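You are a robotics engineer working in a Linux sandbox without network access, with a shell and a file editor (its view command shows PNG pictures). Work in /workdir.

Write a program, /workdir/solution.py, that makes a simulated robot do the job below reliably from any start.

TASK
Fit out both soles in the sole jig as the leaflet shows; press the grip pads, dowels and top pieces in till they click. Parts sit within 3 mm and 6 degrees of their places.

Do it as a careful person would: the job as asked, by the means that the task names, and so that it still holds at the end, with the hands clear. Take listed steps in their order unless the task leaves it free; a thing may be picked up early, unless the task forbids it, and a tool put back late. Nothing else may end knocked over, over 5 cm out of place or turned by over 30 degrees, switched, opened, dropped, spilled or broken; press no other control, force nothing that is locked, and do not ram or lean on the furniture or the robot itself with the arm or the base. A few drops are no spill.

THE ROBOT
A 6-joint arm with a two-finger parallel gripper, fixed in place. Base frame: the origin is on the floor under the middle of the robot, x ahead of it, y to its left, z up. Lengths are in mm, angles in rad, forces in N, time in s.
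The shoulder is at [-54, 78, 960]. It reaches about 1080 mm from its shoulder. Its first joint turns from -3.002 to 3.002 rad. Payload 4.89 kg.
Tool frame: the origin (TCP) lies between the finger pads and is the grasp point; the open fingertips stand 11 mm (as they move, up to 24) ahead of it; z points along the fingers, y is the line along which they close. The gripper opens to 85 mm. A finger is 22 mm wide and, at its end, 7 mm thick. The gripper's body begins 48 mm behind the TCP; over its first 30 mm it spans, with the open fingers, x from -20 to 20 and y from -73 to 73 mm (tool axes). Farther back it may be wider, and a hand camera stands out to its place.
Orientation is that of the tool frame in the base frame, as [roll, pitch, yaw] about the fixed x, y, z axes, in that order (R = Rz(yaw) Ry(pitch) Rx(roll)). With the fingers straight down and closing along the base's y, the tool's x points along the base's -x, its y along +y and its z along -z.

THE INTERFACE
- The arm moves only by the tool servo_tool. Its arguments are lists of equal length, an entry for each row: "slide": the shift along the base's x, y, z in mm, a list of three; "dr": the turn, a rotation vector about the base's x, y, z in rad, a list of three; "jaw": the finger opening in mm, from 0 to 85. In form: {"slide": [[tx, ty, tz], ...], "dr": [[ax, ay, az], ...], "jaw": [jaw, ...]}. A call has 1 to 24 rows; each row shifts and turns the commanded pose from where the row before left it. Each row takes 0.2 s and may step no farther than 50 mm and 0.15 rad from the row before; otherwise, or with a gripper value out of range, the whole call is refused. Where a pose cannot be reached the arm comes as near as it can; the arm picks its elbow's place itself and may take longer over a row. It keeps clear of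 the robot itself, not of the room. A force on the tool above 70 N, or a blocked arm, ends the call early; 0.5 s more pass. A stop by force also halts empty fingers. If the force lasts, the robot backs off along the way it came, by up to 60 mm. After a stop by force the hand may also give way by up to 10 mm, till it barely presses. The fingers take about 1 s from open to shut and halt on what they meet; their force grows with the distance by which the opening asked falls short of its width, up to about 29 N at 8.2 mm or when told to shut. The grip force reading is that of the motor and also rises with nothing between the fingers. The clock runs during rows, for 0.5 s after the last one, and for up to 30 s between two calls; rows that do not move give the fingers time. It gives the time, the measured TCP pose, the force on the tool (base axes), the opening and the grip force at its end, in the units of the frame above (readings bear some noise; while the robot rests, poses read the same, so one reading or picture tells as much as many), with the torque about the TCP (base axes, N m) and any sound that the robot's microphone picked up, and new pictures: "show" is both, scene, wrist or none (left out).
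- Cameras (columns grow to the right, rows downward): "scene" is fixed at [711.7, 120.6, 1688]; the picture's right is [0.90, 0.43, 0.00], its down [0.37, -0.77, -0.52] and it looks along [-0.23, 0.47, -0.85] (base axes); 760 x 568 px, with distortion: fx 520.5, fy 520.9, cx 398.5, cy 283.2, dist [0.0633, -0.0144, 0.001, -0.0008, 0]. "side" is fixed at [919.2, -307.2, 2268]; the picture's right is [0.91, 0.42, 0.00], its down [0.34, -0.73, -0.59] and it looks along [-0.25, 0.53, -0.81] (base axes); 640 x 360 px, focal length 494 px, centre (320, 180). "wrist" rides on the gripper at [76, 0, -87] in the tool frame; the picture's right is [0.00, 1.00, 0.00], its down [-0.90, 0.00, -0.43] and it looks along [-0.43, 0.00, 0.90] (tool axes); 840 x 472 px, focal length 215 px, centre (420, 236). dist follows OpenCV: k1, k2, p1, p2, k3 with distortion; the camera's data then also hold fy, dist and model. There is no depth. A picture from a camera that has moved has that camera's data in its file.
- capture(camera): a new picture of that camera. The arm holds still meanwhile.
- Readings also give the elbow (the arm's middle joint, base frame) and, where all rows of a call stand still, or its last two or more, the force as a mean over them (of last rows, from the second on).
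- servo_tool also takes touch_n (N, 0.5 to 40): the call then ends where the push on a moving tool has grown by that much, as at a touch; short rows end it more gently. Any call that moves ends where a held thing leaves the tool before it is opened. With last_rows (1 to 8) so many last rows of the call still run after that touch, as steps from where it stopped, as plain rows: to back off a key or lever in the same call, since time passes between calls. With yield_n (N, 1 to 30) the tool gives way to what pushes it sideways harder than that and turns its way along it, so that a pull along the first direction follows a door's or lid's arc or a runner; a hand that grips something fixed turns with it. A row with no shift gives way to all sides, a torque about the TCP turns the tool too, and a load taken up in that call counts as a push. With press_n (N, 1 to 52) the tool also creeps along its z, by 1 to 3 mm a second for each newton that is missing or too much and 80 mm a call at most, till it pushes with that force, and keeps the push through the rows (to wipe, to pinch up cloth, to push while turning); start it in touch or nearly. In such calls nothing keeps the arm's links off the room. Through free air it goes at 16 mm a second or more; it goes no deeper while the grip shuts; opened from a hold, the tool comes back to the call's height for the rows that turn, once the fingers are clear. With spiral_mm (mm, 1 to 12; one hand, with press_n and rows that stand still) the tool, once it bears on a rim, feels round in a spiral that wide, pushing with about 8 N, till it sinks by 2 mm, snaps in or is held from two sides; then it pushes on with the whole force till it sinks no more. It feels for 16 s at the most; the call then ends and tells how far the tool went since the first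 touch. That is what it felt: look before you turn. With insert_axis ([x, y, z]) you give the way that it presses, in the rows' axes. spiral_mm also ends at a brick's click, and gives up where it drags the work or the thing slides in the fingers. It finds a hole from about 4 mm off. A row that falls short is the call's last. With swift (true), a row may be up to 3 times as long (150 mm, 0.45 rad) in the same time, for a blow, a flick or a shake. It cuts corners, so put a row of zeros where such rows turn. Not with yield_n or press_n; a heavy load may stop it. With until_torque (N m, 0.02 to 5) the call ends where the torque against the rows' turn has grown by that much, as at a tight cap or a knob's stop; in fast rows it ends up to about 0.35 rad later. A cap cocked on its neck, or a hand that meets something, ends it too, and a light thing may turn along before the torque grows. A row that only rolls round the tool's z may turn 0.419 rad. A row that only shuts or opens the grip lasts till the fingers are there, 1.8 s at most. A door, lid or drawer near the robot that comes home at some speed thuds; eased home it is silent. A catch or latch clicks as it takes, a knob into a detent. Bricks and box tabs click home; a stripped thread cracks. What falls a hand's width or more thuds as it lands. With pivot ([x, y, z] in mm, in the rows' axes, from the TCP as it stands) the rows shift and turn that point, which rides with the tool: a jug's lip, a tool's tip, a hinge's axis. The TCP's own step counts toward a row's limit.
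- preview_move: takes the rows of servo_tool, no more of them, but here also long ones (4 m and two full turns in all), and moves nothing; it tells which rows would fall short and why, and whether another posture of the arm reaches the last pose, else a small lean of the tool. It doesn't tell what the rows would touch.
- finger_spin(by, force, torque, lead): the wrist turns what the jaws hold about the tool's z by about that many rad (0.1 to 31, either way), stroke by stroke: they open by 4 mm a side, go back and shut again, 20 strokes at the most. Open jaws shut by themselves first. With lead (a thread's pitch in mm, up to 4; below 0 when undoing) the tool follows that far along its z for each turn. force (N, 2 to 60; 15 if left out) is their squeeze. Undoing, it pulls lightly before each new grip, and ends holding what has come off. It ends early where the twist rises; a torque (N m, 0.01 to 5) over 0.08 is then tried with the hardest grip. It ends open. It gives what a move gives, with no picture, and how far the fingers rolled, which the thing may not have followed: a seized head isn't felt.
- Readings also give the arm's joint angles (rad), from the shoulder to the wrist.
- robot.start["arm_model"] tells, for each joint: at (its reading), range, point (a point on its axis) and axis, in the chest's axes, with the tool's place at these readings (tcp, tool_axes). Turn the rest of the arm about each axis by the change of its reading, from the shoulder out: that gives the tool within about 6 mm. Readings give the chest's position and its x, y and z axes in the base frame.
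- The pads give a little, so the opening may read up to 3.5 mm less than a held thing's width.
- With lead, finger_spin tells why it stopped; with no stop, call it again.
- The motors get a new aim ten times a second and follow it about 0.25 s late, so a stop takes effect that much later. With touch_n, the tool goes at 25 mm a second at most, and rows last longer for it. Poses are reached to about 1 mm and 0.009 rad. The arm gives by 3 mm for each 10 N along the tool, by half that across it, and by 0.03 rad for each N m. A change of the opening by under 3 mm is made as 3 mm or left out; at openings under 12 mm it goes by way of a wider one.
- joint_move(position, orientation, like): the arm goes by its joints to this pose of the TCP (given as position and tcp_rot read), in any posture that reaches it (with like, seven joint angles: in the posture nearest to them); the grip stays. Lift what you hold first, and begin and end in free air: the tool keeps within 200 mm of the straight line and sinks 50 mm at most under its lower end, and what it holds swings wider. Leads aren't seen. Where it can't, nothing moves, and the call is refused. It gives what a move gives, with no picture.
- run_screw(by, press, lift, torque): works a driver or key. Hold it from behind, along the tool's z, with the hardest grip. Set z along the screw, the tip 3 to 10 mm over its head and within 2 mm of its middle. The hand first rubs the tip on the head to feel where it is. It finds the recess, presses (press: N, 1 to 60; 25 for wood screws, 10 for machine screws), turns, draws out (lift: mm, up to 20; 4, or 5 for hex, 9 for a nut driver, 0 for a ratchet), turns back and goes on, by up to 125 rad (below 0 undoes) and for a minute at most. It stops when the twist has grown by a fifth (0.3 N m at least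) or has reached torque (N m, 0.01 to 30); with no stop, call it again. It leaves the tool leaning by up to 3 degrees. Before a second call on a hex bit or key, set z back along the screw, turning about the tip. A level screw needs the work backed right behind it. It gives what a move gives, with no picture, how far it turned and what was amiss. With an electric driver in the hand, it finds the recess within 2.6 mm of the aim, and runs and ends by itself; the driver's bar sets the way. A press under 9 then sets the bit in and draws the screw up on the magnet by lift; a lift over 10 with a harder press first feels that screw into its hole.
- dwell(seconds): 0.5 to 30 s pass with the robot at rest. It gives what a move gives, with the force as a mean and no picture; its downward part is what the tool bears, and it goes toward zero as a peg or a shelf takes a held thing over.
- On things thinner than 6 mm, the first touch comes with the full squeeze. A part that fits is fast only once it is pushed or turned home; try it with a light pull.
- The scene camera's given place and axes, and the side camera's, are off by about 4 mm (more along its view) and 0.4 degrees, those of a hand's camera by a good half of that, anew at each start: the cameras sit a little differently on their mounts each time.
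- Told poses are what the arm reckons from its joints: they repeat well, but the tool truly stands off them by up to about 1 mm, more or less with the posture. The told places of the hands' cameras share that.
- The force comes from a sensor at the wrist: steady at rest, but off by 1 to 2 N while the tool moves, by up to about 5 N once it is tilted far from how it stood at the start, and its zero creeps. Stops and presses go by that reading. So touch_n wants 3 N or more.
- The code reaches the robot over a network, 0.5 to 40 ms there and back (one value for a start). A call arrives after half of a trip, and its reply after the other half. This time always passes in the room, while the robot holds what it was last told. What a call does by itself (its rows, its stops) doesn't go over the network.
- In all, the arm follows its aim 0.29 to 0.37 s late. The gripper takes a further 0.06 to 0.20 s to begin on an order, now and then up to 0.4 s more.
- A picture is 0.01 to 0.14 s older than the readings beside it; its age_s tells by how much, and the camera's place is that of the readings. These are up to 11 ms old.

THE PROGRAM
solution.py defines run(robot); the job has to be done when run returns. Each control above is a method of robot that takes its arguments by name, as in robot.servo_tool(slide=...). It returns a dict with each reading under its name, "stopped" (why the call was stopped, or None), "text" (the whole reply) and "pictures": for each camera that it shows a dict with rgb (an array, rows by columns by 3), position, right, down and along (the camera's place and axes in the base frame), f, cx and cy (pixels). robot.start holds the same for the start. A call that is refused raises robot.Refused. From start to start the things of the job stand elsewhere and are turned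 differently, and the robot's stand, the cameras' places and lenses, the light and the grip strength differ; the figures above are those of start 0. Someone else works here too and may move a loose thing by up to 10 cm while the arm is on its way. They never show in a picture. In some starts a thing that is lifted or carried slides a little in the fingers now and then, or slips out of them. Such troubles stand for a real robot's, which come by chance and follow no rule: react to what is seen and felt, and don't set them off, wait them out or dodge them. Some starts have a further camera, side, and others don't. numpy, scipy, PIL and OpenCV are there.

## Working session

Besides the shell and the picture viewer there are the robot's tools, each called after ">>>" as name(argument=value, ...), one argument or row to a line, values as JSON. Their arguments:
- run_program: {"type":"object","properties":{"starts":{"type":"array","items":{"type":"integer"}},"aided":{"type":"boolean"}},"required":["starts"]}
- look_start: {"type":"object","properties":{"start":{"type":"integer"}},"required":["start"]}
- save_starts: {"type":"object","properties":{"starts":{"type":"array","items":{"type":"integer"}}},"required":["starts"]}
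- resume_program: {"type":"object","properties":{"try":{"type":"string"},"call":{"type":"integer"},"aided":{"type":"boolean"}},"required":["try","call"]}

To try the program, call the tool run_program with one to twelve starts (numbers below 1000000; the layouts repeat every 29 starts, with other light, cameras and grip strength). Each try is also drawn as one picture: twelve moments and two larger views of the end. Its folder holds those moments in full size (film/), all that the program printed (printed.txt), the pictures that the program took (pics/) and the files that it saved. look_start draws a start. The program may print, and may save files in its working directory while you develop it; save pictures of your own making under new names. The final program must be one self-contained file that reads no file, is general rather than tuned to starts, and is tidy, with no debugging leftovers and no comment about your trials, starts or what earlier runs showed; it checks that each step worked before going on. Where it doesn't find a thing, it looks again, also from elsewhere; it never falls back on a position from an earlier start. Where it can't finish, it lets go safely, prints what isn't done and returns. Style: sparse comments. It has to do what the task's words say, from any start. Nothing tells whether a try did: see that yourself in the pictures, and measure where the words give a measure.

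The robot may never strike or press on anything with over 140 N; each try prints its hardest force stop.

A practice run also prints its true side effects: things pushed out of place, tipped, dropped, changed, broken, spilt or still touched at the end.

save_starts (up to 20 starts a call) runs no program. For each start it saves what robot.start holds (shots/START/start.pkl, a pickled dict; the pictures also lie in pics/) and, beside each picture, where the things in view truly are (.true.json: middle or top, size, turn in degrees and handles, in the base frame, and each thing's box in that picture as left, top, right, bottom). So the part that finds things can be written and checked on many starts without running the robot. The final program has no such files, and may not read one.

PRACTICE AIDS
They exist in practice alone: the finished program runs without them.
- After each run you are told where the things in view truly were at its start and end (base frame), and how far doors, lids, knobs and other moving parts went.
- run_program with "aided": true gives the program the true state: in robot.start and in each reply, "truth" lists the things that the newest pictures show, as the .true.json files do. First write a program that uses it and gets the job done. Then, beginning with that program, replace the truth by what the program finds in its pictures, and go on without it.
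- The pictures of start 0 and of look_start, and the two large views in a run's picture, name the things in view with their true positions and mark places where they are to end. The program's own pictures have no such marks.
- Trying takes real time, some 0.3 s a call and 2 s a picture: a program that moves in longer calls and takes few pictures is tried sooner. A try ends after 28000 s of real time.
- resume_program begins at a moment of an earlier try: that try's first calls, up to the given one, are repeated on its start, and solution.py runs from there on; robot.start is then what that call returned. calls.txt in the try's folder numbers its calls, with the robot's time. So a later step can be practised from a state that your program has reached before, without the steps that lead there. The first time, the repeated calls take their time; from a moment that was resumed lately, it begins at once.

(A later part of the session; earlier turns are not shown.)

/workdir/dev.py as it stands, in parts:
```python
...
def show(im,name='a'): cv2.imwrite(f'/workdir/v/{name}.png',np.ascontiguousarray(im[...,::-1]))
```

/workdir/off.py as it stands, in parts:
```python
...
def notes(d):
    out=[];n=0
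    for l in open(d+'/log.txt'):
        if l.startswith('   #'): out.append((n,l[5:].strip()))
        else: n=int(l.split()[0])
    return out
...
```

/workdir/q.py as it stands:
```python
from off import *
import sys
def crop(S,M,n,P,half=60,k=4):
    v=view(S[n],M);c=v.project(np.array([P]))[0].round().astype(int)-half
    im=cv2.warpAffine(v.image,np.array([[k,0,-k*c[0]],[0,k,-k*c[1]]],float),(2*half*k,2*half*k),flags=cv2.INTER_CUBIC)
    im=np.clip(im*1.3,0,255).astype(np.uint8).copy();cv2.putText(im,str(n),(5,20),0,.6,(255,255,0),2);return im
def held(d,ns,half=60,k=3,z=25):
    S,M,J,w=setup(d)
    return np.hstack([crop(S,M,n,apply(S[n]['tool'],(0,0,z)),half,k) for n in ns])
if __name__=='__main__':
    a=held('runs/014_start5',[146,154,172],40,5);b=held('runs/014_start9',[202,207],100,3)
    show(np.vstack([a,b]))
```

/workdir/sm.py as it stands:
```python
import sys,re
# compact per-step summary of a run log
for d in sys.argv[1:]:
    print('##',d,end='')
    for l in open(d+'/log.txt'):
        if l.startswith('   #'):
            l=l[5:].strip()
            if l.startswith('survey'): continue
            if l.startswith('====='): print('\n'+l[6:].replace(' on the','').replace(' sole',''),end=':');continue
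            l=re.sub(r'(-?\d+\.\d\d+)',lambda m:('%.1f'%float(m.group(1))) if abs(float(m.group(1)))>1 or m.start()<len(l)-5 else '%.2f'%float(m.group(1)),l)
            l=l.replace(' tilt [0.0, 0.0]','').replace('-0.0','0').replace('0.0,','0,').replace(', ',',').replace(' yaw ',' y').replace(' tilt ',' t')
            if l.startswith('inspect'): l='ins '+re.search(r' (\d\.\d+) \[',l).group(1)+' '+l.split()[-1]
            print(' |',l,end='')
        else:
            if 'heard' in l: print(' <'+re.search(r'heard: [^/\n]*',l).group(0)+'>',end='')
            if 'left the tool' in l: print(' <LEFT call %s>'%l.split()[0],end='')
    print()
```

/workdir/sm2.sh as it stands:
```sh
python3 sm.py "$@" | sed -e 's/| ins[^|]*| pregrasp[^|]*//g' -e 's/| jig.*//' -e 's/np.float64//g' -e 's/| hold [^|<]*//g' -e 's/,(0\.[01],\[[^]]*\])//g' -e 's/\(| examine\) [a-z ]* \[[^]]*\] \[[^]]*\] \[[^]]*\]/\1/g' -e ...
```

>>> run_program(
  starts=[36,37,38,39,40,41,42,43,44,45,46,47],
  aided=true,
)

```text
start 36: the program ran to its end; ended at 536 s after 387 calls; force stops 0; side effects: none; picture: runs/032_start36/film.png
truly, at the start (base frame, mm): left sole middle [110.0, 893.0, 767.0], turned 53.0 degrees; dark heel lift middle [472.0, 433.0, 763.0], turned 45.0 degrees; pale heel lift middle [349.0, 441.0, 763.0], turned 45.0 degrees; tan heel lift middle [530.0, 491.0, 763.0], turned 45.0 degrees; right sole middle [16.0, 964.0, 767.0], turned 53.0 degrees; dark heel lift middle [465.0, 556.0, 763.0], turned 45.0 degrees; pale heel lift middle [537.0, 368.0, 763.0], turned 45.0 degrees; tan heel lift middle [414.0, 375.0, 763.0], turned 45.0 degrees; heel dowel middle [568.0, 426.0, 763.0], turned -45.0 degrees; heel dowel middle [595.0, 453.0, 763.0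], turned -45.0 degrees; rubber top piece middle [479.0, 310.0, 764.0], turned 45.0 degrees; grip pad middle [547.0, 593.0, 760.0], turned -45.0 degrees; heel dowel middle [595.0, 399.0, 763.0], turned -45.0 degrees; heel dowel middle [622.0, 426.0, 763.0], turned -45.0 degrees; rubber top piece middle [407.0, 499.0, 764.0], turned 45.0 degrees; grip pad middle [632.0, 508.0, 760.0], turned -45.0 degrees
truly, at the end (base frame, mm): left sole middle [255.0, 781.0, 767.0], turned 45.0 degrees; dark heel lift middle [192.0, 716.0, 775.0], turned 45.0 degrees; pale heel lift middle [284.0, 623.0, 781.0], turned 45.0 degrees; tan heel lift middle [283.0, 623.0, 787.0], turned 45.0 degrees; right sole middle [348.0, 686.0, 767.0], turned 45.0 degrees; dark heel lift middle [284.0, 623.0, 775.0], turned 45.0 degrees; pale heel lift middle [193.0, 716.0, 781.0], turned 45.0 degrees; tan heel lift middle [192.0, 716.0, 787.0], turned 45.0 degrees; rubber top piece middle [283.0, 623.0, 795.0], turned 45.0 degrees; grip pad middle [294.0, 820.0, 772.0], turned 45.0 degrees; rubber top piece middle [192.0, 716.0, 795.0], turned 45.0 degrees; grip pad middle [388.0, 725.0, 772.0], turned 45.0 degrees; leaflet middle [484.0, 1006.0, 873.0], turned -44.0 degrees; heel parts board middle [502.0, 463.0, 750.0], turned -45.0 degrees; sole rest middle [62.0, 926.0, 751.0], turned -37.0 degrees
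pale lift on the right sole: a move was stopped; trying again
top piece on the left sole: it lies askew in the fingers; trying again

start 37: the program ran to its end; ended at 473 s after 352 calls; force stops 0; side effects: none; picture: runs/032_start37/film.png
truly, at the start (base frame, mm): left sole middle [292.0, 784.0, 767.0], turned 61.0 degrees; dark heel lift middle [680.0, 359.0, 763.0], turned 50.0 degrees; pale heel lift middle [557.0, 355.0, 763.0], turned 50.0 degrees; tan heel lift middle [733.0, 422.0, 763.0], turned 50.0 degrees; right sole middle [188.0, 841.0, 767.0], turned 61.0 degrees; dark heel lift middle [662.0, 481.0, 763.0], turned 50.0 degrees; pale heel lift middle [751.0, 300.0, 763.0], turned 50.0 degrees; tan heel lift middle [628.0, 296.0, 763.0], turned 50.0 degrees; heel dowel middle [777.0, 361.0, 763.0], turned -40.0 degrees; heel dowel middle [801.0, 390.0, 763.0], turned -40.0 degrees; rubber top piece middle [699.0, 237.0, 764.0], turned 50.0 degrees; grip pad middle [740.0, 525.0, 760.0], turned -40.0 degrees; heel dowel middle [806.0, 337.0, 763.0], turned -40.0 degrees; heel dowel middle [830.0, 366.0, 763.0], turned -40.0 degrees; rubber top piece middle [610.0, 418.0, 764.0], turned 50.0 degrees; grip pad middle [832.0, 448.0, 760.0], turned -40.0 degrees
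truly, at the end (base frame, mm): left sole middle [432.0, 673.0, 767.0], turned 46.0 degrees; dark heel lift middle [461.0, 517.0, 775.0], turned 45.0 degrees; pale heel lift middle [369.0, 608.0, 781.0], turned 45.0 degrees; tan heel lift middle [460.0, 516.0, 787.0], turned 46.0 degrees; right sole middle [525.0, 580.0, 767.0], turned 45.0 degrees; dark heel lift middle [369.0, 607.0, 775.0], turned 45.0 degrees; pale heel lift middle [460.0, 516.0, 781.0], turned 45.0 degrees; tan heel lift middle [369.0, 608.0, 787.0], turned 45.0 degrees; rubber top piece middle [460.0, 517.0, 795.0], turned 45.0 degrees; grip pad middle [565.0, 619.0, 772.0], turned 45.0 degrees; rubber top piece middle [369.0, 608.0, 795.0], turned 45.0 degrees; grip pad middle [470.0, 713.0, 772.0], turned 46.0 degrees; leaflet middle [601.0, 899.0, 873.0], turned -46.0 degrees; heel parts board middle [707.0, 392.0, 750.0], turned -40.0 degrees; sole rest middle [239.0, 810.0, 751.0], turned -29.0 degrees
top piece on the left sole: it lies askew in the fingers; trying again

start 38: the program ran to its end; ended at 453 s after 322 calls; force stops 0; side effects: none; picture: runs/032_start38/film.png
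truly, at the start (base frame, mm): left sole middle [232.0, 846.0, 767.0], turned 63.0 degrees; dark heel lift middle [585.0, 366.0, 763.0], turned 51.0 degrees; pale heel lift middle [462.0, 360.0, 763.0], turned 51.0 degrees; tan heel lift middle [637.0, 430.0, 763.0], turned 51.0 degrees; right sole middle [126.0, 898.0, 767.0], turned 63.0 degrees; dark heel lift middle [565.0, 488.0, 763.0], turned 51.0 degrees; pale heel lift middle [657.0, 308.0, 763.0], turned 51.0 degrees; tan heel lift middle [534.0, 302.0, 763.0], turned 51.0 degrees; heel dowel middle [682.0, 369.0, 763.0], turned -39.0 degrees; heel dowel middle [705.0, 399.0, 763.0], turned -39.0 degrees; rubber top piece middle [605.0, 245.0, 764.0], turned 51.0 degrees; grip pad middle [643.0, 533.0, 760.0], turned -39.0 degrees; heel dowel middle [711.0, 346.0, 763.0], turned -39.0 degrees; heel dowel middle [735.0, 375.0, 763.0], turned -39.0 degrees; rubber top piece middle [514.0, 424.0, 764.0], turned 51.0 degrees; grip pad middle [736.0, 458.0, 760.0], turned -39.0 degrees
truly, at the end (base frame, mm): left sole middle [360.0, 674.0, 767.0], turned 45.0 degrees; dark heel lift middle [389.0, 518.0, 775.0], turned 45.0 degrees; pale heel lift middle [389.0, 518.0, 781.0], turned 45.0 degrees; tan heel lift middle [389.0, 517.0, 787.0], turned 45.0 degrees; right sole middle [454.0, 580.0, 767.0], turned 45.0 degrees; dark heel lift middle [297.0, 609.0, 775.0], turned 45.0 degrees; pale heel lift middle [297.0, 609.0, 781.0], turned 45.0 degrees; tan heel lift middle [297.0, 609.0, 787.0], turned 45.0 degrees; rubber top piece middle [297.0, 609.0, 795.0], turned 45.0 degrees; grip pad middle [494.0, 619.0, 772.0], turned 45.0 degrees; rubber top piece middle [389.0, 517.0, 795.0], turned 45.0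 degrees; grip pad middle [399.0, 713.0, 772.0], turned 45.0 degrees; leaflet middle [673.0, 818.0, 873.0], turned -46.0 degrees; heel parts board middle [612.0, 399.0, 750.0], turned -39.0 degrees

start 39: the program ran to its end; ended at 459 s after 327 calls; force stops 0; side effects: none; picture: runs/032_start39/film.png
truly, at the start (base frame, mm): left sole middle [253.0, 817.0, 767.0], turned 49.0 degrees; dark heel lift middle [587.0, 358.0, 763.0], turned 49.0 degrees; pale heel lift middle [464.0, 356.0, 763.0], turned 49.0 degrees; tan heel lift middle [641.0, 420.0, 763.0], turned 49.0 degrees; right sole middle [164.0, 894.0, 767.0], turned 49.0 degrees; dark heel lift middle [571.0, 480.0, 763.0], turned 49.0 degrees; pale heel lift middle [657.0, 298.0, 763.0], turned 49.0 degrees; tan heel lift middle [534.0, 296.0, 763.0], turned 49.0 degrees; heel dowel middle [684.0, 358.0, 763.0], turned -41.0 degrees; heel dowel middle [708.0, 387.0, 763.0], turned -41.0 degrees; rubber top piece middle [603.0, 236.0, 764.0], turned 49.0 degrees; grip pad middle [650.0, 523.0, 760.0], turned -41.0 degrees; heel dowel middle [712.0, 334.0, 763.0], turned -41.0 degrees; heel dowel middle [737.0, 362.0, 763.0], turned -41.0 degrees; rubber top piece middle [517.0, 418.0, 764.0], turned 49.0 degrees; grip pad middle [741.0, 445.0, 760.0], turned -41.0 degrees
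truly, at the end (base frame, mm): left sole middle [361.0, 673.0, 767.0], turned 45.0 degrees; dark heel lift middle [389.0, 517.0, 775.0], turned 45.0 degrees; pale heel lift middle [299.0, 608.0, 781.0], turned 46.0 degrees; tan heel lift middle [390.0, 517.0, 787.0], turned 45.0 degrees; right sole middle [454.0, 580.0, 767.0], turned 45.0 degrees; dark heel lift middle [299.0, 608.0, 775.0], turned 45.0 degrees; pale heel lift middle [390.0, 517.0, 781.0], turned 45.0 degrees; tan heel lift middle [298.0, 608.0, 787.0], turned 46.0 degrees; rubber top piece middle [389.0, 517.0, 795.0], turned 45.0 degrees; grip pad middle [399.0, 713.0, 772.0], turned 46.0 degrees; rubber top piece middle [298.0, 608.0, 795.0], turned 46.0 degrees; grip pad middle [494.0, 619.0, 772.0], turned 46.0 degrees; leaflet middle [685.0, 811.0, 873.0], turned -51.0 degrees; heel parts board middle [615.0, 390.0, 750.0], turned -41.0 degrees; sole rest middle [207.0, 854.0, 751.0], turned -41.0 degrees

start 40: the program ran to its end; ended at 458 s after 332 calls; force stops 0; side effects: none; picture: runs/032_start40/film.png
truly, at the start (base frame, mm): left sole middle [89.0, 785.0, 767.0], turned 55.0 degrees; dark heel lift middle [457.0, 404.0, 763.0], turned 43.0 degrees; pale heel lift middle [334.0, 416.0, 763.0], turned 43.0 degrees; tan heel lift middle [517.0, 459.0, 763.0], turned 43.0 degrees; right sole middle [-8.0, 852.0, 767.0], turned 55.0 degrees; dark heel lift middle [455.0, 527.0, 763.0], turned 43.0 degrees; pale heel lift middle [519.0, 336.0, 763.0], turned 43.0 degrees; tan heel lift middle [397.0, 348.0, 763.0], turned 43.0 degrees; heel dowel middle [553.0, 393.0, 763.0], turned -47.0 degrees; heel dowel middle [581.0, 419.0, 763.0], turned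 -47.0 degrees; rubber top piece middle [459.0, 281.0, 764.0], turned 43.0 degrees; grip pad middle [539.0, 560.0, 760.0], turned -47.0 degrees; heel dowel middle [578.0, 365.0, 763.0], turned -47.0 degrees; heel dowel middle [606.0, 391.0, 763.0], turned -47.0 degrees; rubber top piece middle [395.0, 472.0, 764.0], turned 43.0 degrees; grip pad middle [620.0, 472.0, 760.0], turned -47.0 degrees
truly, at the end (base frame, mm): left sole middle [255.0, 709.0, 767.0], turned 44.0 degrees; dark heel lift middle [191.0, 644.0, 775.0], turned 44.0 degrees; pale heel lift middle [283.0, 552.0, 781.0], turned 45.0 degrees; tan heel lift middle [191.0, 644.0, 787.0], turned 44.0 degrees; right sole middle [348.0, 615.0, 767.0], turned 45.0 degrees; dark heel lift middle [283.0, 553.0, 775.0], turned 45.0 degrees; pale heel lift middle [190.0, 644.0, 781.0], turned 44.0 degrees; tan heel lift middle [283.0, 552.0, 787.0], turned 45.0 degrees; rubber top piece middle [191.0, 645.0, 795.0], turned 44.0 degrees; grip pad middle [294.0, 748.0, 772.0], turned 45.0 degrees; rubber top piece middle [283.0, 553.0, 795.0], turned 45.0 degrees; grip pad middle [388.0, 654.0, 772.0], turned 46.0 degrees; leaflet middle [489.0, 899.0, 873.0], turned -33.0 degrees; heel parts board middle [488.0, 433.0, 750.0], turned -47.0 degrees; sole rest middle [40.0, 816.0, 751.0], turned -35.0 degrees

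start 41: the program ran to its end; ended at 453 s after 335 calls; force stops 0; side effects: none; picture: runs/032_start41/film.png
truly, at the start (base frame, mm): left sole middle [208.0, 883.0, 767.0], turned 49.0 degrees; dark heel lift middle [540.0, 392.0, 763.0], turned 48.0 degrees; pale heel lift middle [417.0, 392.0, 763.0], turned 48.0 degrees; tan heel lift middle [594.0, 453.0, 763.0], turned 48.0 degrees; right sole middle [119.0, 960.0, 767.0], turned 49.0 degrees; dark heel lift middle [526.0, 515.0, 763.0], turned 48.0 degrees; pale heel lift middle [609.0, 331.0, 763.0], turned 48.0 degrees; tan heel lift middle [486.0, 331.0, 763.0], turned 48.0 degrees; heel dowel middle [636.0, 391.0, 763.0], turned -42.0 degrees; heel dowel middle [662.0, 419.0, 763.0], turned -42.0 degrees; rubber top piece middle [555.0, 270.0, 764.0], turned 48.0 degrees; grip pad middle [605.0, 556.0, 760.0], turned -42.0 degrees; heel dowel middle [665.0, 366.0, 763.0], turned -42.0 degrees; heel dowel middle [690.0, 394.0, 763.0], turned -42.0 degrees; rubber top piece middle [471.0, 453.0, 764.0], turned 48.0 degrees; grip pad middle [695.0, 477.0, 760.0], turned -42.0 degrees
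truly, at the end (base frame, mm): left sole middle [325.0, 709.0, 767.0], turned 45.0 degrees; dark heel lift middle [262.0, 644.0, 775.0], turned 45.0 degrees; pale heel lift middle [262.0, 644.0, 781.0], turned 45.0 degrees; tan heel lift middle [355.0, 552.0, 787.0], turned 46.0 degrees; right sole middle [419.0, 615.0, 767.0], turned 45.0 degrees; dark heel lift middle [356.0, 552.0, 775.0], turned 45.0 degrees; pale heel lift middle [355.0, 551.0, 781.0], turned 46.0 degrees; tan heel lift middle [262.0, 643.0, 787.0], turned 45.0 degrees; rubber top piece middle [262.0, 644.0, 795.0], turned 45.0 degrees; grip pad middle [459.0, 654.0, 772.0], turned 46.0 degrees; rubber top piece middle [355.0, 551.0, 795.0], turned 46.0 degrees; grip pad middle [364.0, 748.0, 772.0], turned 44.0 degrees; leaflet middle [587.0, 886.0, 873.0], turned -41.0 degrees; heel parts board middle [568.0, 424.0, 750.0], turned -42.0 degrees

start 42: the program ran to its end; ended at 559 s after 473 calls; force stops 0; side effects: none; picture: runs/032_start42/film.png
truly, at the start (base frame, mm): left sole middle [225.0, 901.0, 767.0], turned 47.0 degrees; dark heel lift middle [588.0, 411.0, 763.0], turned 45.0 degrees; pale heel lift middle [465.0, 419.0, 763.0], turned 45.0 degrees; tan heel lift middle [647.0, 469.0, 763.0], turned 45.0 degrees; right sole middle [139.0, 982.0, 767.0], turned 47.0 degrees; dark heel lift middle [582.0, 534.0, 763.0], turned 45.0 degrees; pale heel lift middle [653.0, 346.0, 763.0], turned 45.0 degrees; tan heel lift middle [530.0, 353.0, 763.0], turned 45.0 degrees; heel dowel middle [685.0, 404.0, 763.0], turned -45.0 degrees; heel dowel middle [712.0, 430.0, 763.0], turned -45.0 degrees; rubber top piece middle [595.0, 288.0, 764.0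], turned 45.0 degrees; grip pad middle [664.0, 571.0, 760.0], turned -45.0 degrees; heel dowel middle [711.0, 376.0, 763.0], turned -45.0 degrees; heel dowel middle [738.0, 403.0, 763.0], turned -45.0 degrees; rubber top piece middle [524.0, 477.0, 764.0], turned 45.0 degrees; grip pad middle [749.0, 485.0, 760.0], turned -45.0 degrees
truly, at the end (base frame, mm): left sole middle [361.0, 744.0, 767.0], turned 45.0 degrees; dark heel lift middle [390.0, 588.0, 775.0], turned 45.0 degrees; pale heel lift middle [297.0, 679.0, 781.0], turned 45.0 degrees; tan heel lift middle [389.0, 587.0, 787.0], turned 45.0 degrees; right sole middle [454.0, 651.0, 767.0], turned 45.0 degrees; dark heel lift middle [297.0, 679.0, 775.0], turned 45.0 degrees; pale heel lift middle [389.0, 587.0, 781.0], turned 45.0 degrees; tan heel lift middle [298.0, 679.0, 787.0], turned 45.0 degrees; rubber top piece middle [389.0, 587.0, 795.0], turned 45.0 degrees; grip pad middle [400.0, 784.0, 772.0], turned 45.0 degrees; rubber top piece middle [298.0, 679.0, 795.0], turned 45.0 degrees; grip pad middle [494.0, 689.0, 772.0], turned -134.0 degrees; leaflet middle [653.0, 897.0, 873.0], turned -53.0 degrees; heel parts board middle [619.0, 441.0, 750.0], turned -45.0 degrees
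grip pad on the right sole: a move was stopped; trying again
dark lift on the right sole: a move was stopped; trying again
dark lift on the right sole: a move was stopped; trying again
dark lift on the right sole: a move was stopped; trying again

start 43: the program ran to its end; ended at 543 s after 380 calls; force stops 0; side effects: none; picture: runs/032_start43/film.png
truly, at the start (base frame, mm): left sole middle [234.0, 850.0, 767.0], turned 60.0 degrees; dark heel lift middle [623.0, 418.0, 763.0], turned 46.0 degrees; pale heel lift middle [500.0, 422.0, 763.0], turned 46.0 degrees; tan heel lift middle [680.0, 477.0, 763.0], turned 46.0 degrees; right sole middle [132.0, 910.0, 767.0], turned 60.0 degrees; dark heel lift middle [613.0, 541.0, 763.0], turned 46.0 degrees; pale heel lift middle [690.0, 355.0, 763.0], turned 46.0 degrees; tan heel lift middle [567.0, 359.0, 763.0], turned 46.0 degrees; heel dowel middle [720.0, 413.0, 763.0], turned -44.0 degrees; heel dowel middle [746.0, 441.0, 763.0], turned -44.0 degrees; rubber top piece middle [633.0, 295.0, 764.0], turned 46.0 degrees; grip pad middle [694.0, 580.0, 760.0], turned -44.0 degrees; heel dowel middle [747.0, 387.0, 763.0], turned -44.0 degrees; heel dowel middle [773.0, 415.0, 763.0], turned -44.0 degrees; rubber top piece middle [557.0, 481.0, 764.0], turned 46.0 degrees; grip pad middle [781.0, 497.0, 760.0], turned -44.0 degrees
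truly, at the end (base frame, mm): left sole middle [396.0, 709.0, 767.0], turned 46.0 degrees; dark heel lift middle [426.0, 552.0, 775.0], turned 45.0 degrees; pale heel lift middle [333.0, 643.0, 781.0], turned 45.0 degrees; tan heel lift middle [425.0, 551.0, 787.0], turned 45.0 degrees; right sole middle [490.0, 615.0, 767.0], turned 45.0 degrees; dark heel lift middle [333.0, 643.0, 775.0], turned 45.0 degrees; pale heel lift middle [426.0, 552.0, 781.0], turned 45.0 degrees; tan heel lift middle [333.0, 643.0, 787.0], turned 45.0 degrees; rubber top piece middle [425.0, 552.0, 795.0], turned 45.0 degrees; grip pad middle [529.0, 654.0, 772.0], turned 46.0 degrees; rubber top piece middle [333.0, 643.0, 795.0], turned 46.0 degrees; grip pad middle [434.0, 749.0, 772.0], turned 45.0 degrees; leaflet middle [645.0, 879.0, 873.0], turned -42.0 degrees; heel parts board middle [653.0, 449.0, 750.0], turned -44.0 degrees
left sole: a move was stopped; trying again
dark lift on the left sole: a move was stopped; trying again
top piece on the left sole: it lies askew in the fingers; trying again

start 44: the program ran to its end; ended at 454 s after 323 calls; force stops 0; side effects: none; picture: runs/032_start44/film.png
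truly, at the start (base frame, mm): left sole middle [193.0, 753.0, 767.0], turned 34.0 degrees; dark heel lift middle [590.0, 345.0, 763.0], turned 53.0 degrees; pale heel lift middle [467.0, 335.0, 763.0], turned 53.0 degrees; tan heel lift middle [640.0, 410.0, 763.0], turned 53.0 degrees; right sole middle [127.0, 850.0, 767.0], turned 34.0 degrees; dark heel lift middle [566.0, 466.0, 763.0], turned 53.0 degrees; pale heel lift middle [663.0, 289.0, 763.0], turned 53.0 degrees; tan heel lift middle [540.0, 280.0, 763.0], turned 53.0 degrees; heel dowel middle [686.0, 351.0, 763.0], turned -37.0 degrees; heel dowel middle [709.0, 381.0, 763.0], turned -37.0 degrees; rubber top piece middle [613.0, 224.0, 764.0], turned 53.0 degrees; grip pad middle [643.0, 513.0, 760.0], turned -37.0 degrees; heel dowel middle [716.0, 328.0, 763.0], turned -37.0 degrees; heel dowel middle [739.0, 358.0, 763.0], turned -37.0 degrees; rubber top piece middle [517.0, 401.0, 764.0], turned 53.0 degrees; grip pad middle [738.0, 441.0, 760.0], turned -37.0 degrees
truly, at the end (base frame, mm): left sole middle [361.0, 673.0, 767.0], turned 45.0 degrees; dark heel lift middle [390.0, 517.0, 775.0], turned 45.0 degrees; pale heel lift middle [391.0, 517.0, 781.0], turned 45.0 degrees; tan heel lift middle [391.0, 517.0, 787.0], turned 45.0 degrees; right sole middle [455.0, 581.0, 767.0], turned 45.0 degrees; dark heel lift middle [298.0, 609.0, 775.0], turned 45.0 degrees; pale heel lift middle [299.0, 609.0, 781.0], turned 45.0 degrees; tan heel lift middle [298.0, 608.0, 787.0], turned 45.0 degrees; rubber top piece middle [298.0, 609.0, 795.0], turned 45.0 degrees; grip pad middle [495.0, 619.0, 772.0], turned 46.0 degrees; rubber top piece middle [390.0, 517.0, 795.0], turned 45.0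 degrees; grip pad middle [400.0, 713.0, 772.0], turned 45.0 degrees; leaflet middle [683.0, 787.0, 873.0], turned -34.0 degrees; heel parts board middle [616.0, 379.0, 750.0], turned -37.0 degrees; sole rest middle [158.0, 800.0, 751.0], turned -56.0 degrees

start 45: the program ran to its end; ended at 435 s after 327 calls; force stops 0; side effects: none; picture: runs/032_start45/film.png
truly, at the start (base frame, mm): left sole middle [194.0, 781.0, 767.0], turned 64.0 degrees; dark heel lift middle [573.0, 341.0, 763.0], turned 50.0 degrees; pale heel lift middle [450.0, 337.0, 763.0], turned 50.0 degrees; tan heel lift middle [625.0, 404.0, 763.0], turned 50.0 degrees; right sole middle [89.0, 833.0, 767.0], turned 64.0 degrees; dark heel lift middle [554.0, 463.0, 763.0], turned 50.0 degrees; pale heel lift middle [644.0, 283.0, 763.0], turned 50.0 degrees; tan heel lift middle [521.0, 278.0, 763.0], turned 50.0 degrees; heel dowel middle [669.0, 343.0, 763.0], turned -40.0 degrees; heel dowel middle [693.0, 373.0, 763.0], turned -40.0 degrees; rubber top piece middle [592.0, 219.0, 764.0], turned 50.0 degrees; grip pad middle [632.0, 507.0, 760.0], turned -40.0 degrees; heel dowel middle [699.0, 319.0, 763.0], turned -40.0 degrees; heel dowel middle [723.0, 348.0, 763.0], turned -40.0 degrees; rubber top piece middle [502.0, 400.0, 764.0], turned 50.0 degrees; grip pad middle [725.0, 431.0, 760.0], turned -40.0 degrees
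truly, at the end (base frame, mm): left sole middle [360.0, 673.0, 767.0], turned 45.0 degrees; dark heel lift middle [390.0, 516.0, 775.0], turned 45.0 degrees; pale heel lift middle [390.0, 516.0, 781.0], turned 46.0 degrees; tan heel lift middle [390.0, 516.0, 787.0], turned 46.0 degrees; right sole middle [454.0, 580.0, 767.0], turned 45.0 degrees; dark heel lift middle [297.0, 609.0, 775.0], turned 44.0 degrees; pale heel lift middle [297.0, 610.0, 781.0], turned 45.0 degrees; tan heel lift middle [297.0, 609.0, 787.0], turned 44.0 degrees; rubber top piece middle [297.0, 609.0, 795.0], turned 45.0 degrees; grip pad middle [400.0, 713.0, 772.0], turned 45.0 degrees; rubber top piece middle [390.0, 516.0, 795.0], turned 46.0 degrees; grip pad middle [494.0, 619.0, 772.0], turned 46.0 degrees; leaflet middle [615.0, 828.0, 873.0], turned -36.0 degrees; heel parts board middle [600.0, 374.0, 750.0], turned -40.0 degrees

start 46: the program ran to its end; ended at 450 s after 331 calls; force stops 0; side effects: none; picture: runs/032_start46/film.png
truly, at the start (base frame, mm): left sole middle [183.0, 808.0, 767.0], turned 32.0 degrees; dark heel lift middle [538.0, 369.0, 763.0], turned 49.0 degrees; pale heel lift middle [414.0, 368.0, 763.0], turned 49.0 degrees; tan heel lift middle [592.0, 431.0, 763.0], turned 49.0 degrees; right sole middle [121.0, 908.0, 767.0], turned 32.0 degrees; dark heel lift middle [523.0, 492.0, 763.0], turned 49.0 degrees; pale heel lift middle [607.0, 308.0, 763.0], turned 49.0 degrees; tan heel lift middle [484.0, 308.0, 763.0], turned 49.0 degrees; heel dowel middle [634.0, 368.0, 763.0], turned -41.0 degrees; heel dowel middle [659.0, 397.0, 763.0], turned -41.0 degrees; rubber top piece middle [553.0, 247.0, 764.0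], turned 49.0 degrees; grip pad middle [602.0, 534.0, 760.0], turned -41.0 degrees; heel dowel middle [663.0, 343.0, 763.0], turned -41.0 degrees; heel dowel middle [688.0, 372.0, 763.0], turned -41.0 degrees; rubber top piece middle [469.0, 430.0, 764.0], turned 49.0 degrees; grip pad middle [692.0, 454.0, 760.0], turned -41.0 degrees
truly, at the end (base frame, mm): left sole middle [326.0, 709.0, 767.0], turned 45.0 degrees; dark heel lift middle [356.0, 551.0, 775.0], turned 46.0 degrees; pale heel lift middle [264.0, 644.0, 781.0], turned 46.0 degrees; tan heel lift middle [356.0, 551.0, 787.0], turned 46.0 degrees; right sole middle [419.0, 616.0, 767.0], turned 46.0 degrees; dark heel lift middle [264.0, 644.0, 775.0], turned 45.0 degrees; pale heel lift middle [355.0, 552.0, 781.0], turned 46.0 degrees; tan heel lift middle [263.0, 644.0, 787.0], turned 45.0 degrees; rubber top piece middle [264.0, 644.0, 795.0], turned 45.0 degrees; grip pad middle [459.0, 655.0, 772.0], turned 47.0 degrees; rubber top piece middle [355.0, 552.0, 795.0], turned 46.0 degrees; grip pad middle [365.0, 749.0, 772.0], turned 45.0 degrees; leaflet middle [664.0, 808.0, 873.0], turned -48.0 degrees; heel parts board middle [566.0, 401.0, 750.0], turned -41.0 degrees; sole rest middle [150.0, 857.0, 751.0], turned -58.0 degrees

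start 47: the program ran to its end; ended at 494 s after 369 calls; force stops 0; side effects: none; picture: runs/032_start47/film.png
truly, at the start (base frame, mm): left sole middle [214.0, 843.0, 767.0], turned 56.0 degrees; dark heel lift middle [584.0, 392.0, 763.0], turned 46.0 degrees; pale heel lift middle [461.0, 396.0, 763.0], turned 46.0 degrees; tan heel lift middle [641.0, 451.0, 763.0], turned 46.0 degrees; right sole middle [117.0, 909.0, 767.0], turned 56.0 degrees; dark heel lift middle [575.0, 515.0, 763.0], turned 46.0 degrees; pale heel lift middle [651.0, 328.0, 763.0], turned 46.0 degrees; tan heel lift middle [527.0, 333.0, 763.0], turned 46.0 degrees; heel dowel middle [680.0, 387.0, 763.0], turned -44.0 degrees; heel dowel middle [707.0, 414.0, 763.0], turned -44.0 degrees; rubber top piece middle [594.0, 269.0, 764.0], turned 46.0 degrees; grip pad middle [656.0, 553.0, 760.0], turned -44.0 degrees; heel dowel middle [708.0, 360.0, 763.0], turned -44.0 degrees; heel dowel middle [734.0, 388.0, 763.0], turned -44.0 degrees; rubber top piece middle [518.0, 455.0, 764.0], turned 46.0 degrees; grip pad middle [742.0, 470.0, 760.0], turned -44.0 degrees
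truly, at the end (base frame, mm): left sole middle [360.0, 744.0, 767.0], turned 45.0 degrees; dark heel lift middle [389.0, 587.0, 775.0], turned 45.0 degrees; pale heel lift middle [390.0, 587.0, 781.0], turned 45.0 degrees; tan heel lift middle [389.0, 588.0, 787.0], turned 45.0 degrees; right sole middle [454.0, 651.0, 767.0], turned 45.0 degrees; dark heel lift middle [297.0, 680.0, 775.0], turned 45.0 degrees; pale heel lift middle [297.0, 680.0, 781.0], turned 45.0 degrees; tan heel lift middle [297.0, 680.0, 787.0], turned 44.0 degrees; rubber top piece middle [297.0, 680.0, 795.0], turned 45.0 degrees; grip pad middle [399.0, 784.0, 772.0], turned 44.0 degrees; rubber top piece middle [389.0, 588.0, 795.0], turned 45.0 degrees; grip pad middle [493.0, 690.0, 772.0], turned 45.0 degrees; leaflet middle [693.0, 852.0, 873.0], turned -56.0 degrees; heel parts board middle [614.0, 422.0, 750.0], turned -44.0 degrees; sole rest middle [164.0, 874.0, 751.0], turned -34.0 degrees
grip pad on the left sole: a move was stopped; trying again
dowel on the right sole: a move was stopped; trying again
```

```bash
cd /workdir; sh sm2.sh runs/032_start{36,37,42,43,47} | grep -E '!!|##' | sed -e 's/| check 0 [^|]*//g' -e 's/| underside[^|]*//g' -e 's/| hunt \[\(([^)]*)\)[^|]*/| hunt \1 /g' | cut -c1-800; cat > h5.py <<'E'
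from q import *
ims=[]
for s in (36,37,43):
    d=f'runs/032_start{s}';N=notes(d)
    ns=[n for n,l in N if 'askew' in l];ims.append(held(d,ns,55,3,22))
show(np.hstack(ims))
E
python3 h5.py
```

```text
## runs/032_start36 
pale lift right: <LEFT call 232> | !! a move was stopped | hunt (0.8,[-147,-170]) | examine y14.2 t[-7,6.7] 1 in jig [-146.3 -171.1 -11.9] TRUE [-147,-172,-17] t9 | plan ((1.1),'[13,0,14.2] y-180',56,7,'fit') | held [0,0.4,0] y-0.3 0.93 | loose [0.3,0.4,-0.3] y-0.2 t[0.9,-0.2] 0.97 | err [0.4,0.1,18.9] | err [0.2,-0.3,1.1] | check 0.9 [0.3,-0.4,-0.1] y0.1 0.93
top piece left: | held [0.2,0.5,0] y0.4 0.82 | loose [-4.4,0.6,-9.4] y4.4 t[-47.6,0.2] 0.91 | !! it lies askew in the fingers | hunt (0.8,[-188,0]) | examine y45.4 t[-0.2,-0.1] 1 in jig [-185.4 0.1 -13.7 ] TRUE [-186,-1,-19] t0 | plan ((0.6),'[4,0,12.4] y0',54,16,'fit') | held [-1.6,0.1,0] y0.7 0.99 | loose [-1.5,0.1,0.1] y0.5 t[-0.6,-0.4] 0.97 | err [0.6,-0.2,6.5] | err [0.7,0.7,0.1] <heard: snap > | err [0.5,0.2,-1.4] | check 0.9 [0.2,0,-0.3] y0.1 1 
## runs/032_start37 
top piece left: | held [-0.1,0.3,0] y0.7 0.91 | loose [-5.2,-0.1,-8.3] y0.6 t[-48.4,-0.3] 0.97 | !! it lies askew in the fingers | hunt (0.8,[-191,-1]) | examine y45.3 t[-0.8,-1] 1 in jig [-187.7 -0.8 -14.3] TRUE [-188,0,-18] t0 | plan ((0.9),'[0.1,0,14.2] y-180 t[11.4,0]',54,16,'fit') | held [0.9,0.6,0.2] y0.8 t[0,0.2] 0.88 | loose [1.2,0.7,-0.3] y1.1 t[0.3,-0.5] 0.92 | err [-0.3,0.4,7.3] | err [0.8,0.1,0.4] <heard: snap > | err [1.2,0.3,-1.5] | check 0.9 [-0.2,0,-0.3] y-0.5 0.96 
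## runs/032_start42 
grip pad right: <LEFT call 91> | !! a move was stopped | hunt (0.8,[91,-391]) | examine y134.4 t[-1.1,0.5] 1 in jig [ 90.1 -391.1 3.9] TRUE [90,-391,-2] t0 | held [1.5,0.6,0] y-0.5 0.81 | loose [-0.6,0.2,1.1] y-0.6 t[-1,-1.7] 0.94 | err [0.2,-0.7,9.2] | err [-0.2,-0.2,2.5] <heard: snap > | err [0.8,0.2,0.1] | check 0.9 [0,-0.1,0.5] y0.7 0.95 
dark lift right: <LEFT call 230> | !! a move was stopped | hunt (0.4,[-56,-290]) | examine y59.5 t[18.5,-19.2] 0.9 in jig [ -60.1 -285.4 3.7] TRUE [-60,-283,1] t27 | plan ((1.2),'[0,0,12.3] y90',64,16,'fit') <LEFT call 299> | !! a move was stopped | hunt (0.6,[-88,-146]) | examine y47.6 t[7.6,-7.9] 0.9 in jig [ -86.2 -149 -11] TRUE [-86,-148,-14] t11 | plan ((1),'[0,0,12.3] y90',64,16,'fit') <LEFT call 326> | !! a move was stopped | hunt (0.4,[-90,-166]) | examine y63.4 t[5.2,-5.8] 0.9 in jig [ -88.4 -168. -12.8] TRUE [-88,-168,-15] t8 | plan ((1),'[0,0,12.3] y90',64,16,'fit') | held [-0.6,-0.1,0] y0.9 0.91 | loose [-0.5,0,0.1] y0 t[1.4,-0.2] 0.91 | err [0,0.5,25.6] | err [0.7,0,0.2] | check 0.8 [0.6,0.3,-0.4] y-0.4 0.81
## runs/032_start43 
left: <LEFT call 23> | !! a move was stopped | check 0.1 [1.3,-2.5,-3.5] y-2.7 0.09 | hunt (0.7,[5,90]) | examine y49.7 t[7.4,-6.6] 1 in jig [ 2.6 87.2 16.6 ] TRUE [3,90,12] t10 | held [0.1,-0.1,0] y-0.1 0.93 | loose [0.3,-0.1,-0.1] y0 t[0.3,-0.4] 1 | err [-0.2,0.1,11] | err [-0.6,-0.4,-0.3] | check 0.9 [-0.4,-0.1,-0.3] y0.3 0.99
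dark lift left: <LEFT call 206> | !! a move was stopped | hunt (0.7,[-44,-307]) | examine y48.1 t[-0.2,-0.7] 0.8 in jig [ 16.2 -137.6 -8.3] TRUE [17,-138,-11] t0 | plan ((1.2),'[0,0,12.7] y90',64,16,'fit') | held [-0.6,0.1,0] y-0.1 0.86 | loose [-0.4,0,-0.2] y-0.5 t[0.8,0.8] 0.89 | err [0.3,-0.1,25.4] | err [0.5,0.1,0.1] | check 0.8 [0.5,0,-0.3] y-0.4 0.79
top piece left: | held [-0.6,0.1,0] y-0.5 0.78 | loose [-5.2,-0.2,-2.4] y-2.4 t[-43.8,-1] 0.9 | !! it lies askew in the fingers | hunt (0.8,[-191,0]) | examine y44.7 t[-0.2,0.7] 1 in jig [-188.3 0.1 -14.2] TRUE [-188,0,-17] t0 | plan ((0.9),'[7.9,0,14.2] y-180 t[-11.4,0]',54,16,'fit') | held [0.3,0.7,-0.1] y0.2 0.86 | loose [-1.9,-0.4,4.4] y1.1 t[2.3,-1.2] 0.92 | err [0.2,-0.3,6.7] | err [0.2,0.4,-0.5] <heard: snap > | err [0.7,0.1,-2.3] | check 0.9 [0,-0.1,-0.3] y0.7 0.98 
## runs/032_start47 
grip pad left: <LEFT call 65> | !! a move was stopped | hunt (0.8,[71,-77]) | examine y8.5 t[-2,14.3] 1 in jig [ 63.8 -71.8 22] TRUE [63,-74,16] t15 | plan ((1.1),'[0,-0.4,17] y180',50,16,'fit') | held [0.5,-0.3,0] y0.1 0.87 | loose [0.3,-0.6,0] y-0.9 t[-0.4,-2.5] 0.93 | err [-0.1,0,8.8] | err [0,-0.4,1.1] <heard: snap > | err [0.6,0.1,-0.3] | check 0.9 [0.3,0.2,0] y-0.3 0.96 
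dowel right: <LEFT call 194> | !! a move was stopped | plugged 0.4 TRUE [-77,-65,17] t3 | hunt (0.5,[-66,-137]) | examine y0 t[-0.7,-0.6] 0.9 in jig [ -70.2 -132.7 13.3] TRUE [-70,-133,1] t0 | held [1.2,0.1,0] y0 1 | loose [1.5,0.1,0] y0 t[1.1,0] 1 | err [-0.6,0.1,9.8] | err [0,0.1,3.8] <heard: snap> | err [1.1,0.1,-3.7] | plugged 1.3 TRUE [-104,-65,17] t0
```

View /workdir/v/a.png

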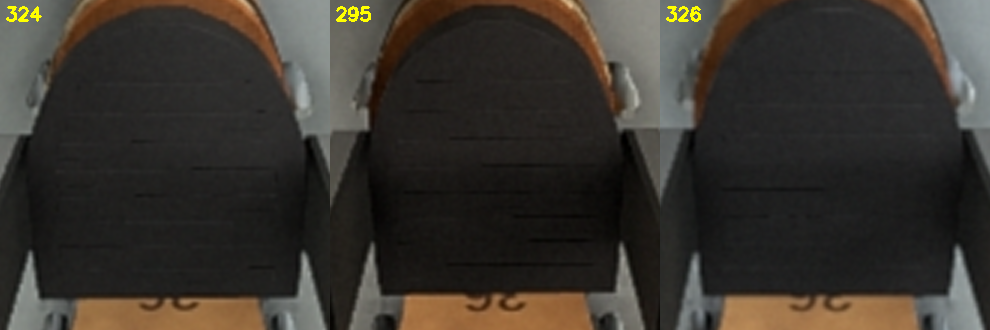

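```bash
cd /workdir; for d in 032_start36 032_start37 032_start43 031_start34 025_start22 029_start26; do echo $d; grep -A3 "askew" runs/$d/log.txt | grep touch_n | cut -c1-150; done; sed -n '/^112 /,/^141 /p' runs/029_start26/log.txt | grep -v capture | cut -c1-135 | head -40
```

```text
032_start36
326 t448.4 22r [0.0, 0.0, -74.7] j0.0 {'touch_n': 4} -> [172.0, 603.8, 762.8] F[0.1, 0.6, 0.4] w54.0 g41.0 stopped in row 21: the force on the tool ch
032_start37
297 t403.0 23r [0.0, 0.0, -75.0] j0.0 {'touch_n': 4} -> [349.9, 496.4, 763.4] F[0.3, 0.3, 1.3] w49.6 g34.1 stopped in row 22: the force on the tool ch
032_start43
328 t473.3 23r [0.0, 0.0, -75.6] j0.0 {'touch_n': 4} -> [313.1, 532.6, 762.7] F[0.6, 0.1, 1.2] w49.6 g36.1 stopped in row 22: the force on the tool ch
031_start34
299 t424.5 23r [0.0, 0.0, -75.4] j0.0 {'touch_n': 4} -> [348.7, 567.1, 761.6] F[0.1, 0.7, 1.1] w53.8 g44.2 stopped in row 22: the force on the tool ch
025_start22
478 t727.5 23r [0.0, 0.0, -75.5] j0.0 {'touch_n': 4} -> [242.4, 532.9, 762.5] F[-0.2, -0.3, 0.8] w53.9 g37.6 stopped in row 22: the force on the tool 
029_start26
141 t217.7 22r [0.0, 0.0, -74.6] j0.0 {'touch_n': 4} -> [313.3, 532.3, 768.6] F[0.5, 1.0, -0.1] w50.2 g43.6 stopped in row 20: the force on the tool c
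112 t164.8 1r [0.0, 0.0, 0.0] j66.0  -> [452.0, 736.5, 799.8] F[0.2, 0.8, 0.0] w66.0 g0.0 mean force: [0.36, 0.66, -0.17]
113 t166.5 2r [0.0, 0.0, 0.0] j0.0  -> [452.0, 736.5, 800.4] F[0.3, 0.6, 2.4] w45.5 g41.5 mean force: [0.32, 0.59, 0.79]
   # hold [-0.39  0.09 -0.54]
114 t167.9 4r [-17.0, 13.4, 13.2] j0.0  -> [435.0, 749.9, 812.7] F[0.2, 0.4, -1.0] w49.5 g43.7 mean force: [0.53, 0.63, -0.93]
   # held [0.85, 0.53, -0.0] yaw 0.53 tilt [-0.0, -0.0] 0.84
   # loose [-3.57, 0.31, 2.41] yaw 4.49 tilt [-2.84, 4.21] 0.93
116 t169.5 2r [4.1, 1.7, -11.7] j0.0  -> [438.9, 751.0, 801.6] F[-0.2, 1.1, -1.1] w50.2 g43.9 
   # err [-0.51, -0.26, 9.63] yaw 0.03 tilt [-0.21, -0.26]
117 t170.8 10r [0.0, 0.0, -14.0] j0.0 {'touch_n': 5} -> [439.1, 751.3, 801.0] F[0.3, 1.3, 0.2] w50.2 g43.9 stopped in row 4: the force 
118 t171.6 1r [0.0, 0.0, 0.0] j0.0  -> [439.0, 751.2, 801.0] F[0.1, 1.1, -0.1] w50.2 g43.4 mean force: [0.2, 1.16, 0.03]
   # err [-0.29, -0.22, 9.03] yaw 0.04 tilt [-0.26, -0.14]
119 t173.0 4r [0.1, 0.4, 10.0] j0.0  -> [439.1, 751.3, 810.3] F[0.7, 0.9, -0.9] w50.2 g43.8 mean force: [0.62, 0.75, -0.84]
   # held [0.11, -0.08, -0.01] yaw 0.15 tilt [-0.01, -0.01] 0.81
   # loose [-6.66, 0.41, -7.96] yaw -4.01 tilt [-49.79, -5.87] 0.89
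121 t174.7 2r [-0.2, 0.3, -9.3] j0.0  -> [438.9, 752.7, 801.2] F[-0.2, 0.9, -1.0] w50.2 g43.7 
122 t175.7 2r [0.1, -0.9, -0.2] j0.0  -> [438.3, 751.4, 801.0] F[0.1, 0.3, -1.2] w50.2 g44.0 
123 t176.7 2r [0.5, 0.2, -0.0] j0.0  -> [439.2, 751.2, 801.0] F[0.7, 0.1, -0.8] w50.2 g43.8 
   # err [-0.13, -0.46, 9.04] yaw 0.19 tilt [0.14, -0.07]
124 t178.0 10r [0.0, 0.0, -14.0] j0.0 {'touch_n': 5} -> [439.8, 752.0, 800.6] F[-0.3, 1.7, 0.0] w50.2 g43.7 stopped in row 4: the force
125 t178.9 1r [0.0, 0.0, 0.0] j0.0  -> [439.7, 752.0, 800.6] F[-0.3, 1.4, -0.1] w50.2 g43.6 mean force: [-0.22, 1.37, -0.1]
   # err [0.84, -0.26, 8.63] yaw 0.19 tilt [-0.09, -0.05]
126 t180.7 9r [0.0, 0.0, -12.6] j0.0 {'touch_n': 10} -> [439.6, 751.8, 799.9] F[0.9, 0.7, 0.3] w50.2 g43.8 stopped in row 7: the force 
127 t181.5 1r [0.0, 0.0, 0.0] j0.0  -> [439.6, 751.9, 799.9] F[0.8, 0.8, 1.8] w50.2 g44.0 mean force: [0.7, 0.52, 1.42]
   # err [0.74, -0.3, 7.91] yaw 0.20 tilt [-0.25, 0.13]
128 t182.9 4r [-0.7, -0.3, 11.1] j0.0  -> [438.7, 751.4, 810.4] F[0.6, 0.4, -1.5] w50.2 g43.8 mean force: [0.6, 0.57, -1.65]
   # held [1.27, 0.24, -0.04] yaw -1.30 tilt [0.1, 0.06] 0.8
   # loose [-5.9, 0.95, -7.97] yaw -8.02 tilt [-48.6, -1.51] 0.87
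130 t184.7 2r [-0.5, -0.8, -9.4] j0.0  -> [438.1, 749.9, 800.8] F[0.3, 1.4, -1.9] w50.2 g43.8 
131 t185.7 2r [0.0, 0.6, 0.2] j0.0  -> [438.5, 750.8, 800.9] F[-0.1, 1.1, -1.1] w50.2 g44.1 
   # err [0.38, -0.11, 8.88] yaw -0.01 tilt [0.02, 0.18]
132 t187.1 10r [0.0, 0.0, -14.0] j0.0 {'touch_n': 5} -> [438.6, 750.9, 800.1] F[-0.2, -0.2, -0.1] w50.2 g43.4 stopped in row 5: the for
133 t188.0 1r [0.0, 0.0, 0.0] j0.0  -> [438.6, 750.8, 800.1] F[-0.6, -0.1, -0.2] w50.2 g43.3 mean force: [-0.37, 0.01, 0.01]
   # err [0.46, -0.19, 8.08] yaw 0.05 tilt [-0.03, 0.19]
134 t205.2 24r [0.0, 0.0, 0.0] j0.0 {'press_n': 12, 'spiral_mm': 5, 'insert_axis': [0, 0, -1]} -> [439.1, 748.7, 796.4] F[-2.6, 2.1, 7.
135 t206.0 1r [0.0, 0.0, 0.0] j0.0  -> [439.1, 748.6, 796.5] F[-2.5, 1.6, 7.4] w50.2 g43.8 mean force: [-2.66, 1.86, 7.61]
   # err [-0.85, -2.37, 4.47] yaw 4.13 tilt [-0.05, 0.41]
136 t207.9 6r [0.0, 0.0, -8.5] j0.0 {'touch_n': 10} -> [438.9, 748.3, 796.9] F[-1.2, 2.6, 1.9] w50.2 g44.2 stopped in row 6: the force 
137 t208.7 1r [0.0, 0.0, 0.0] j0.0  -> [438.7, 748.1, 796.8] F[-1.2, 4.1, 3.1] w50.2 g44.0 mean force: [-1.19, 3.56, 2.68]
   # err [-1.46, -2.44, 4.77] yaw 4.13 tilt [-0.17, 0.41]
138 t210.1 4r [-0.5, 2.5, 14.2] j0.0  -> [439.1, 749.3, 809.6] F[1.2, 0.7, -1.4] w50.2 g43.8 mean force: [0.71, 0.54, -1.32]
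```

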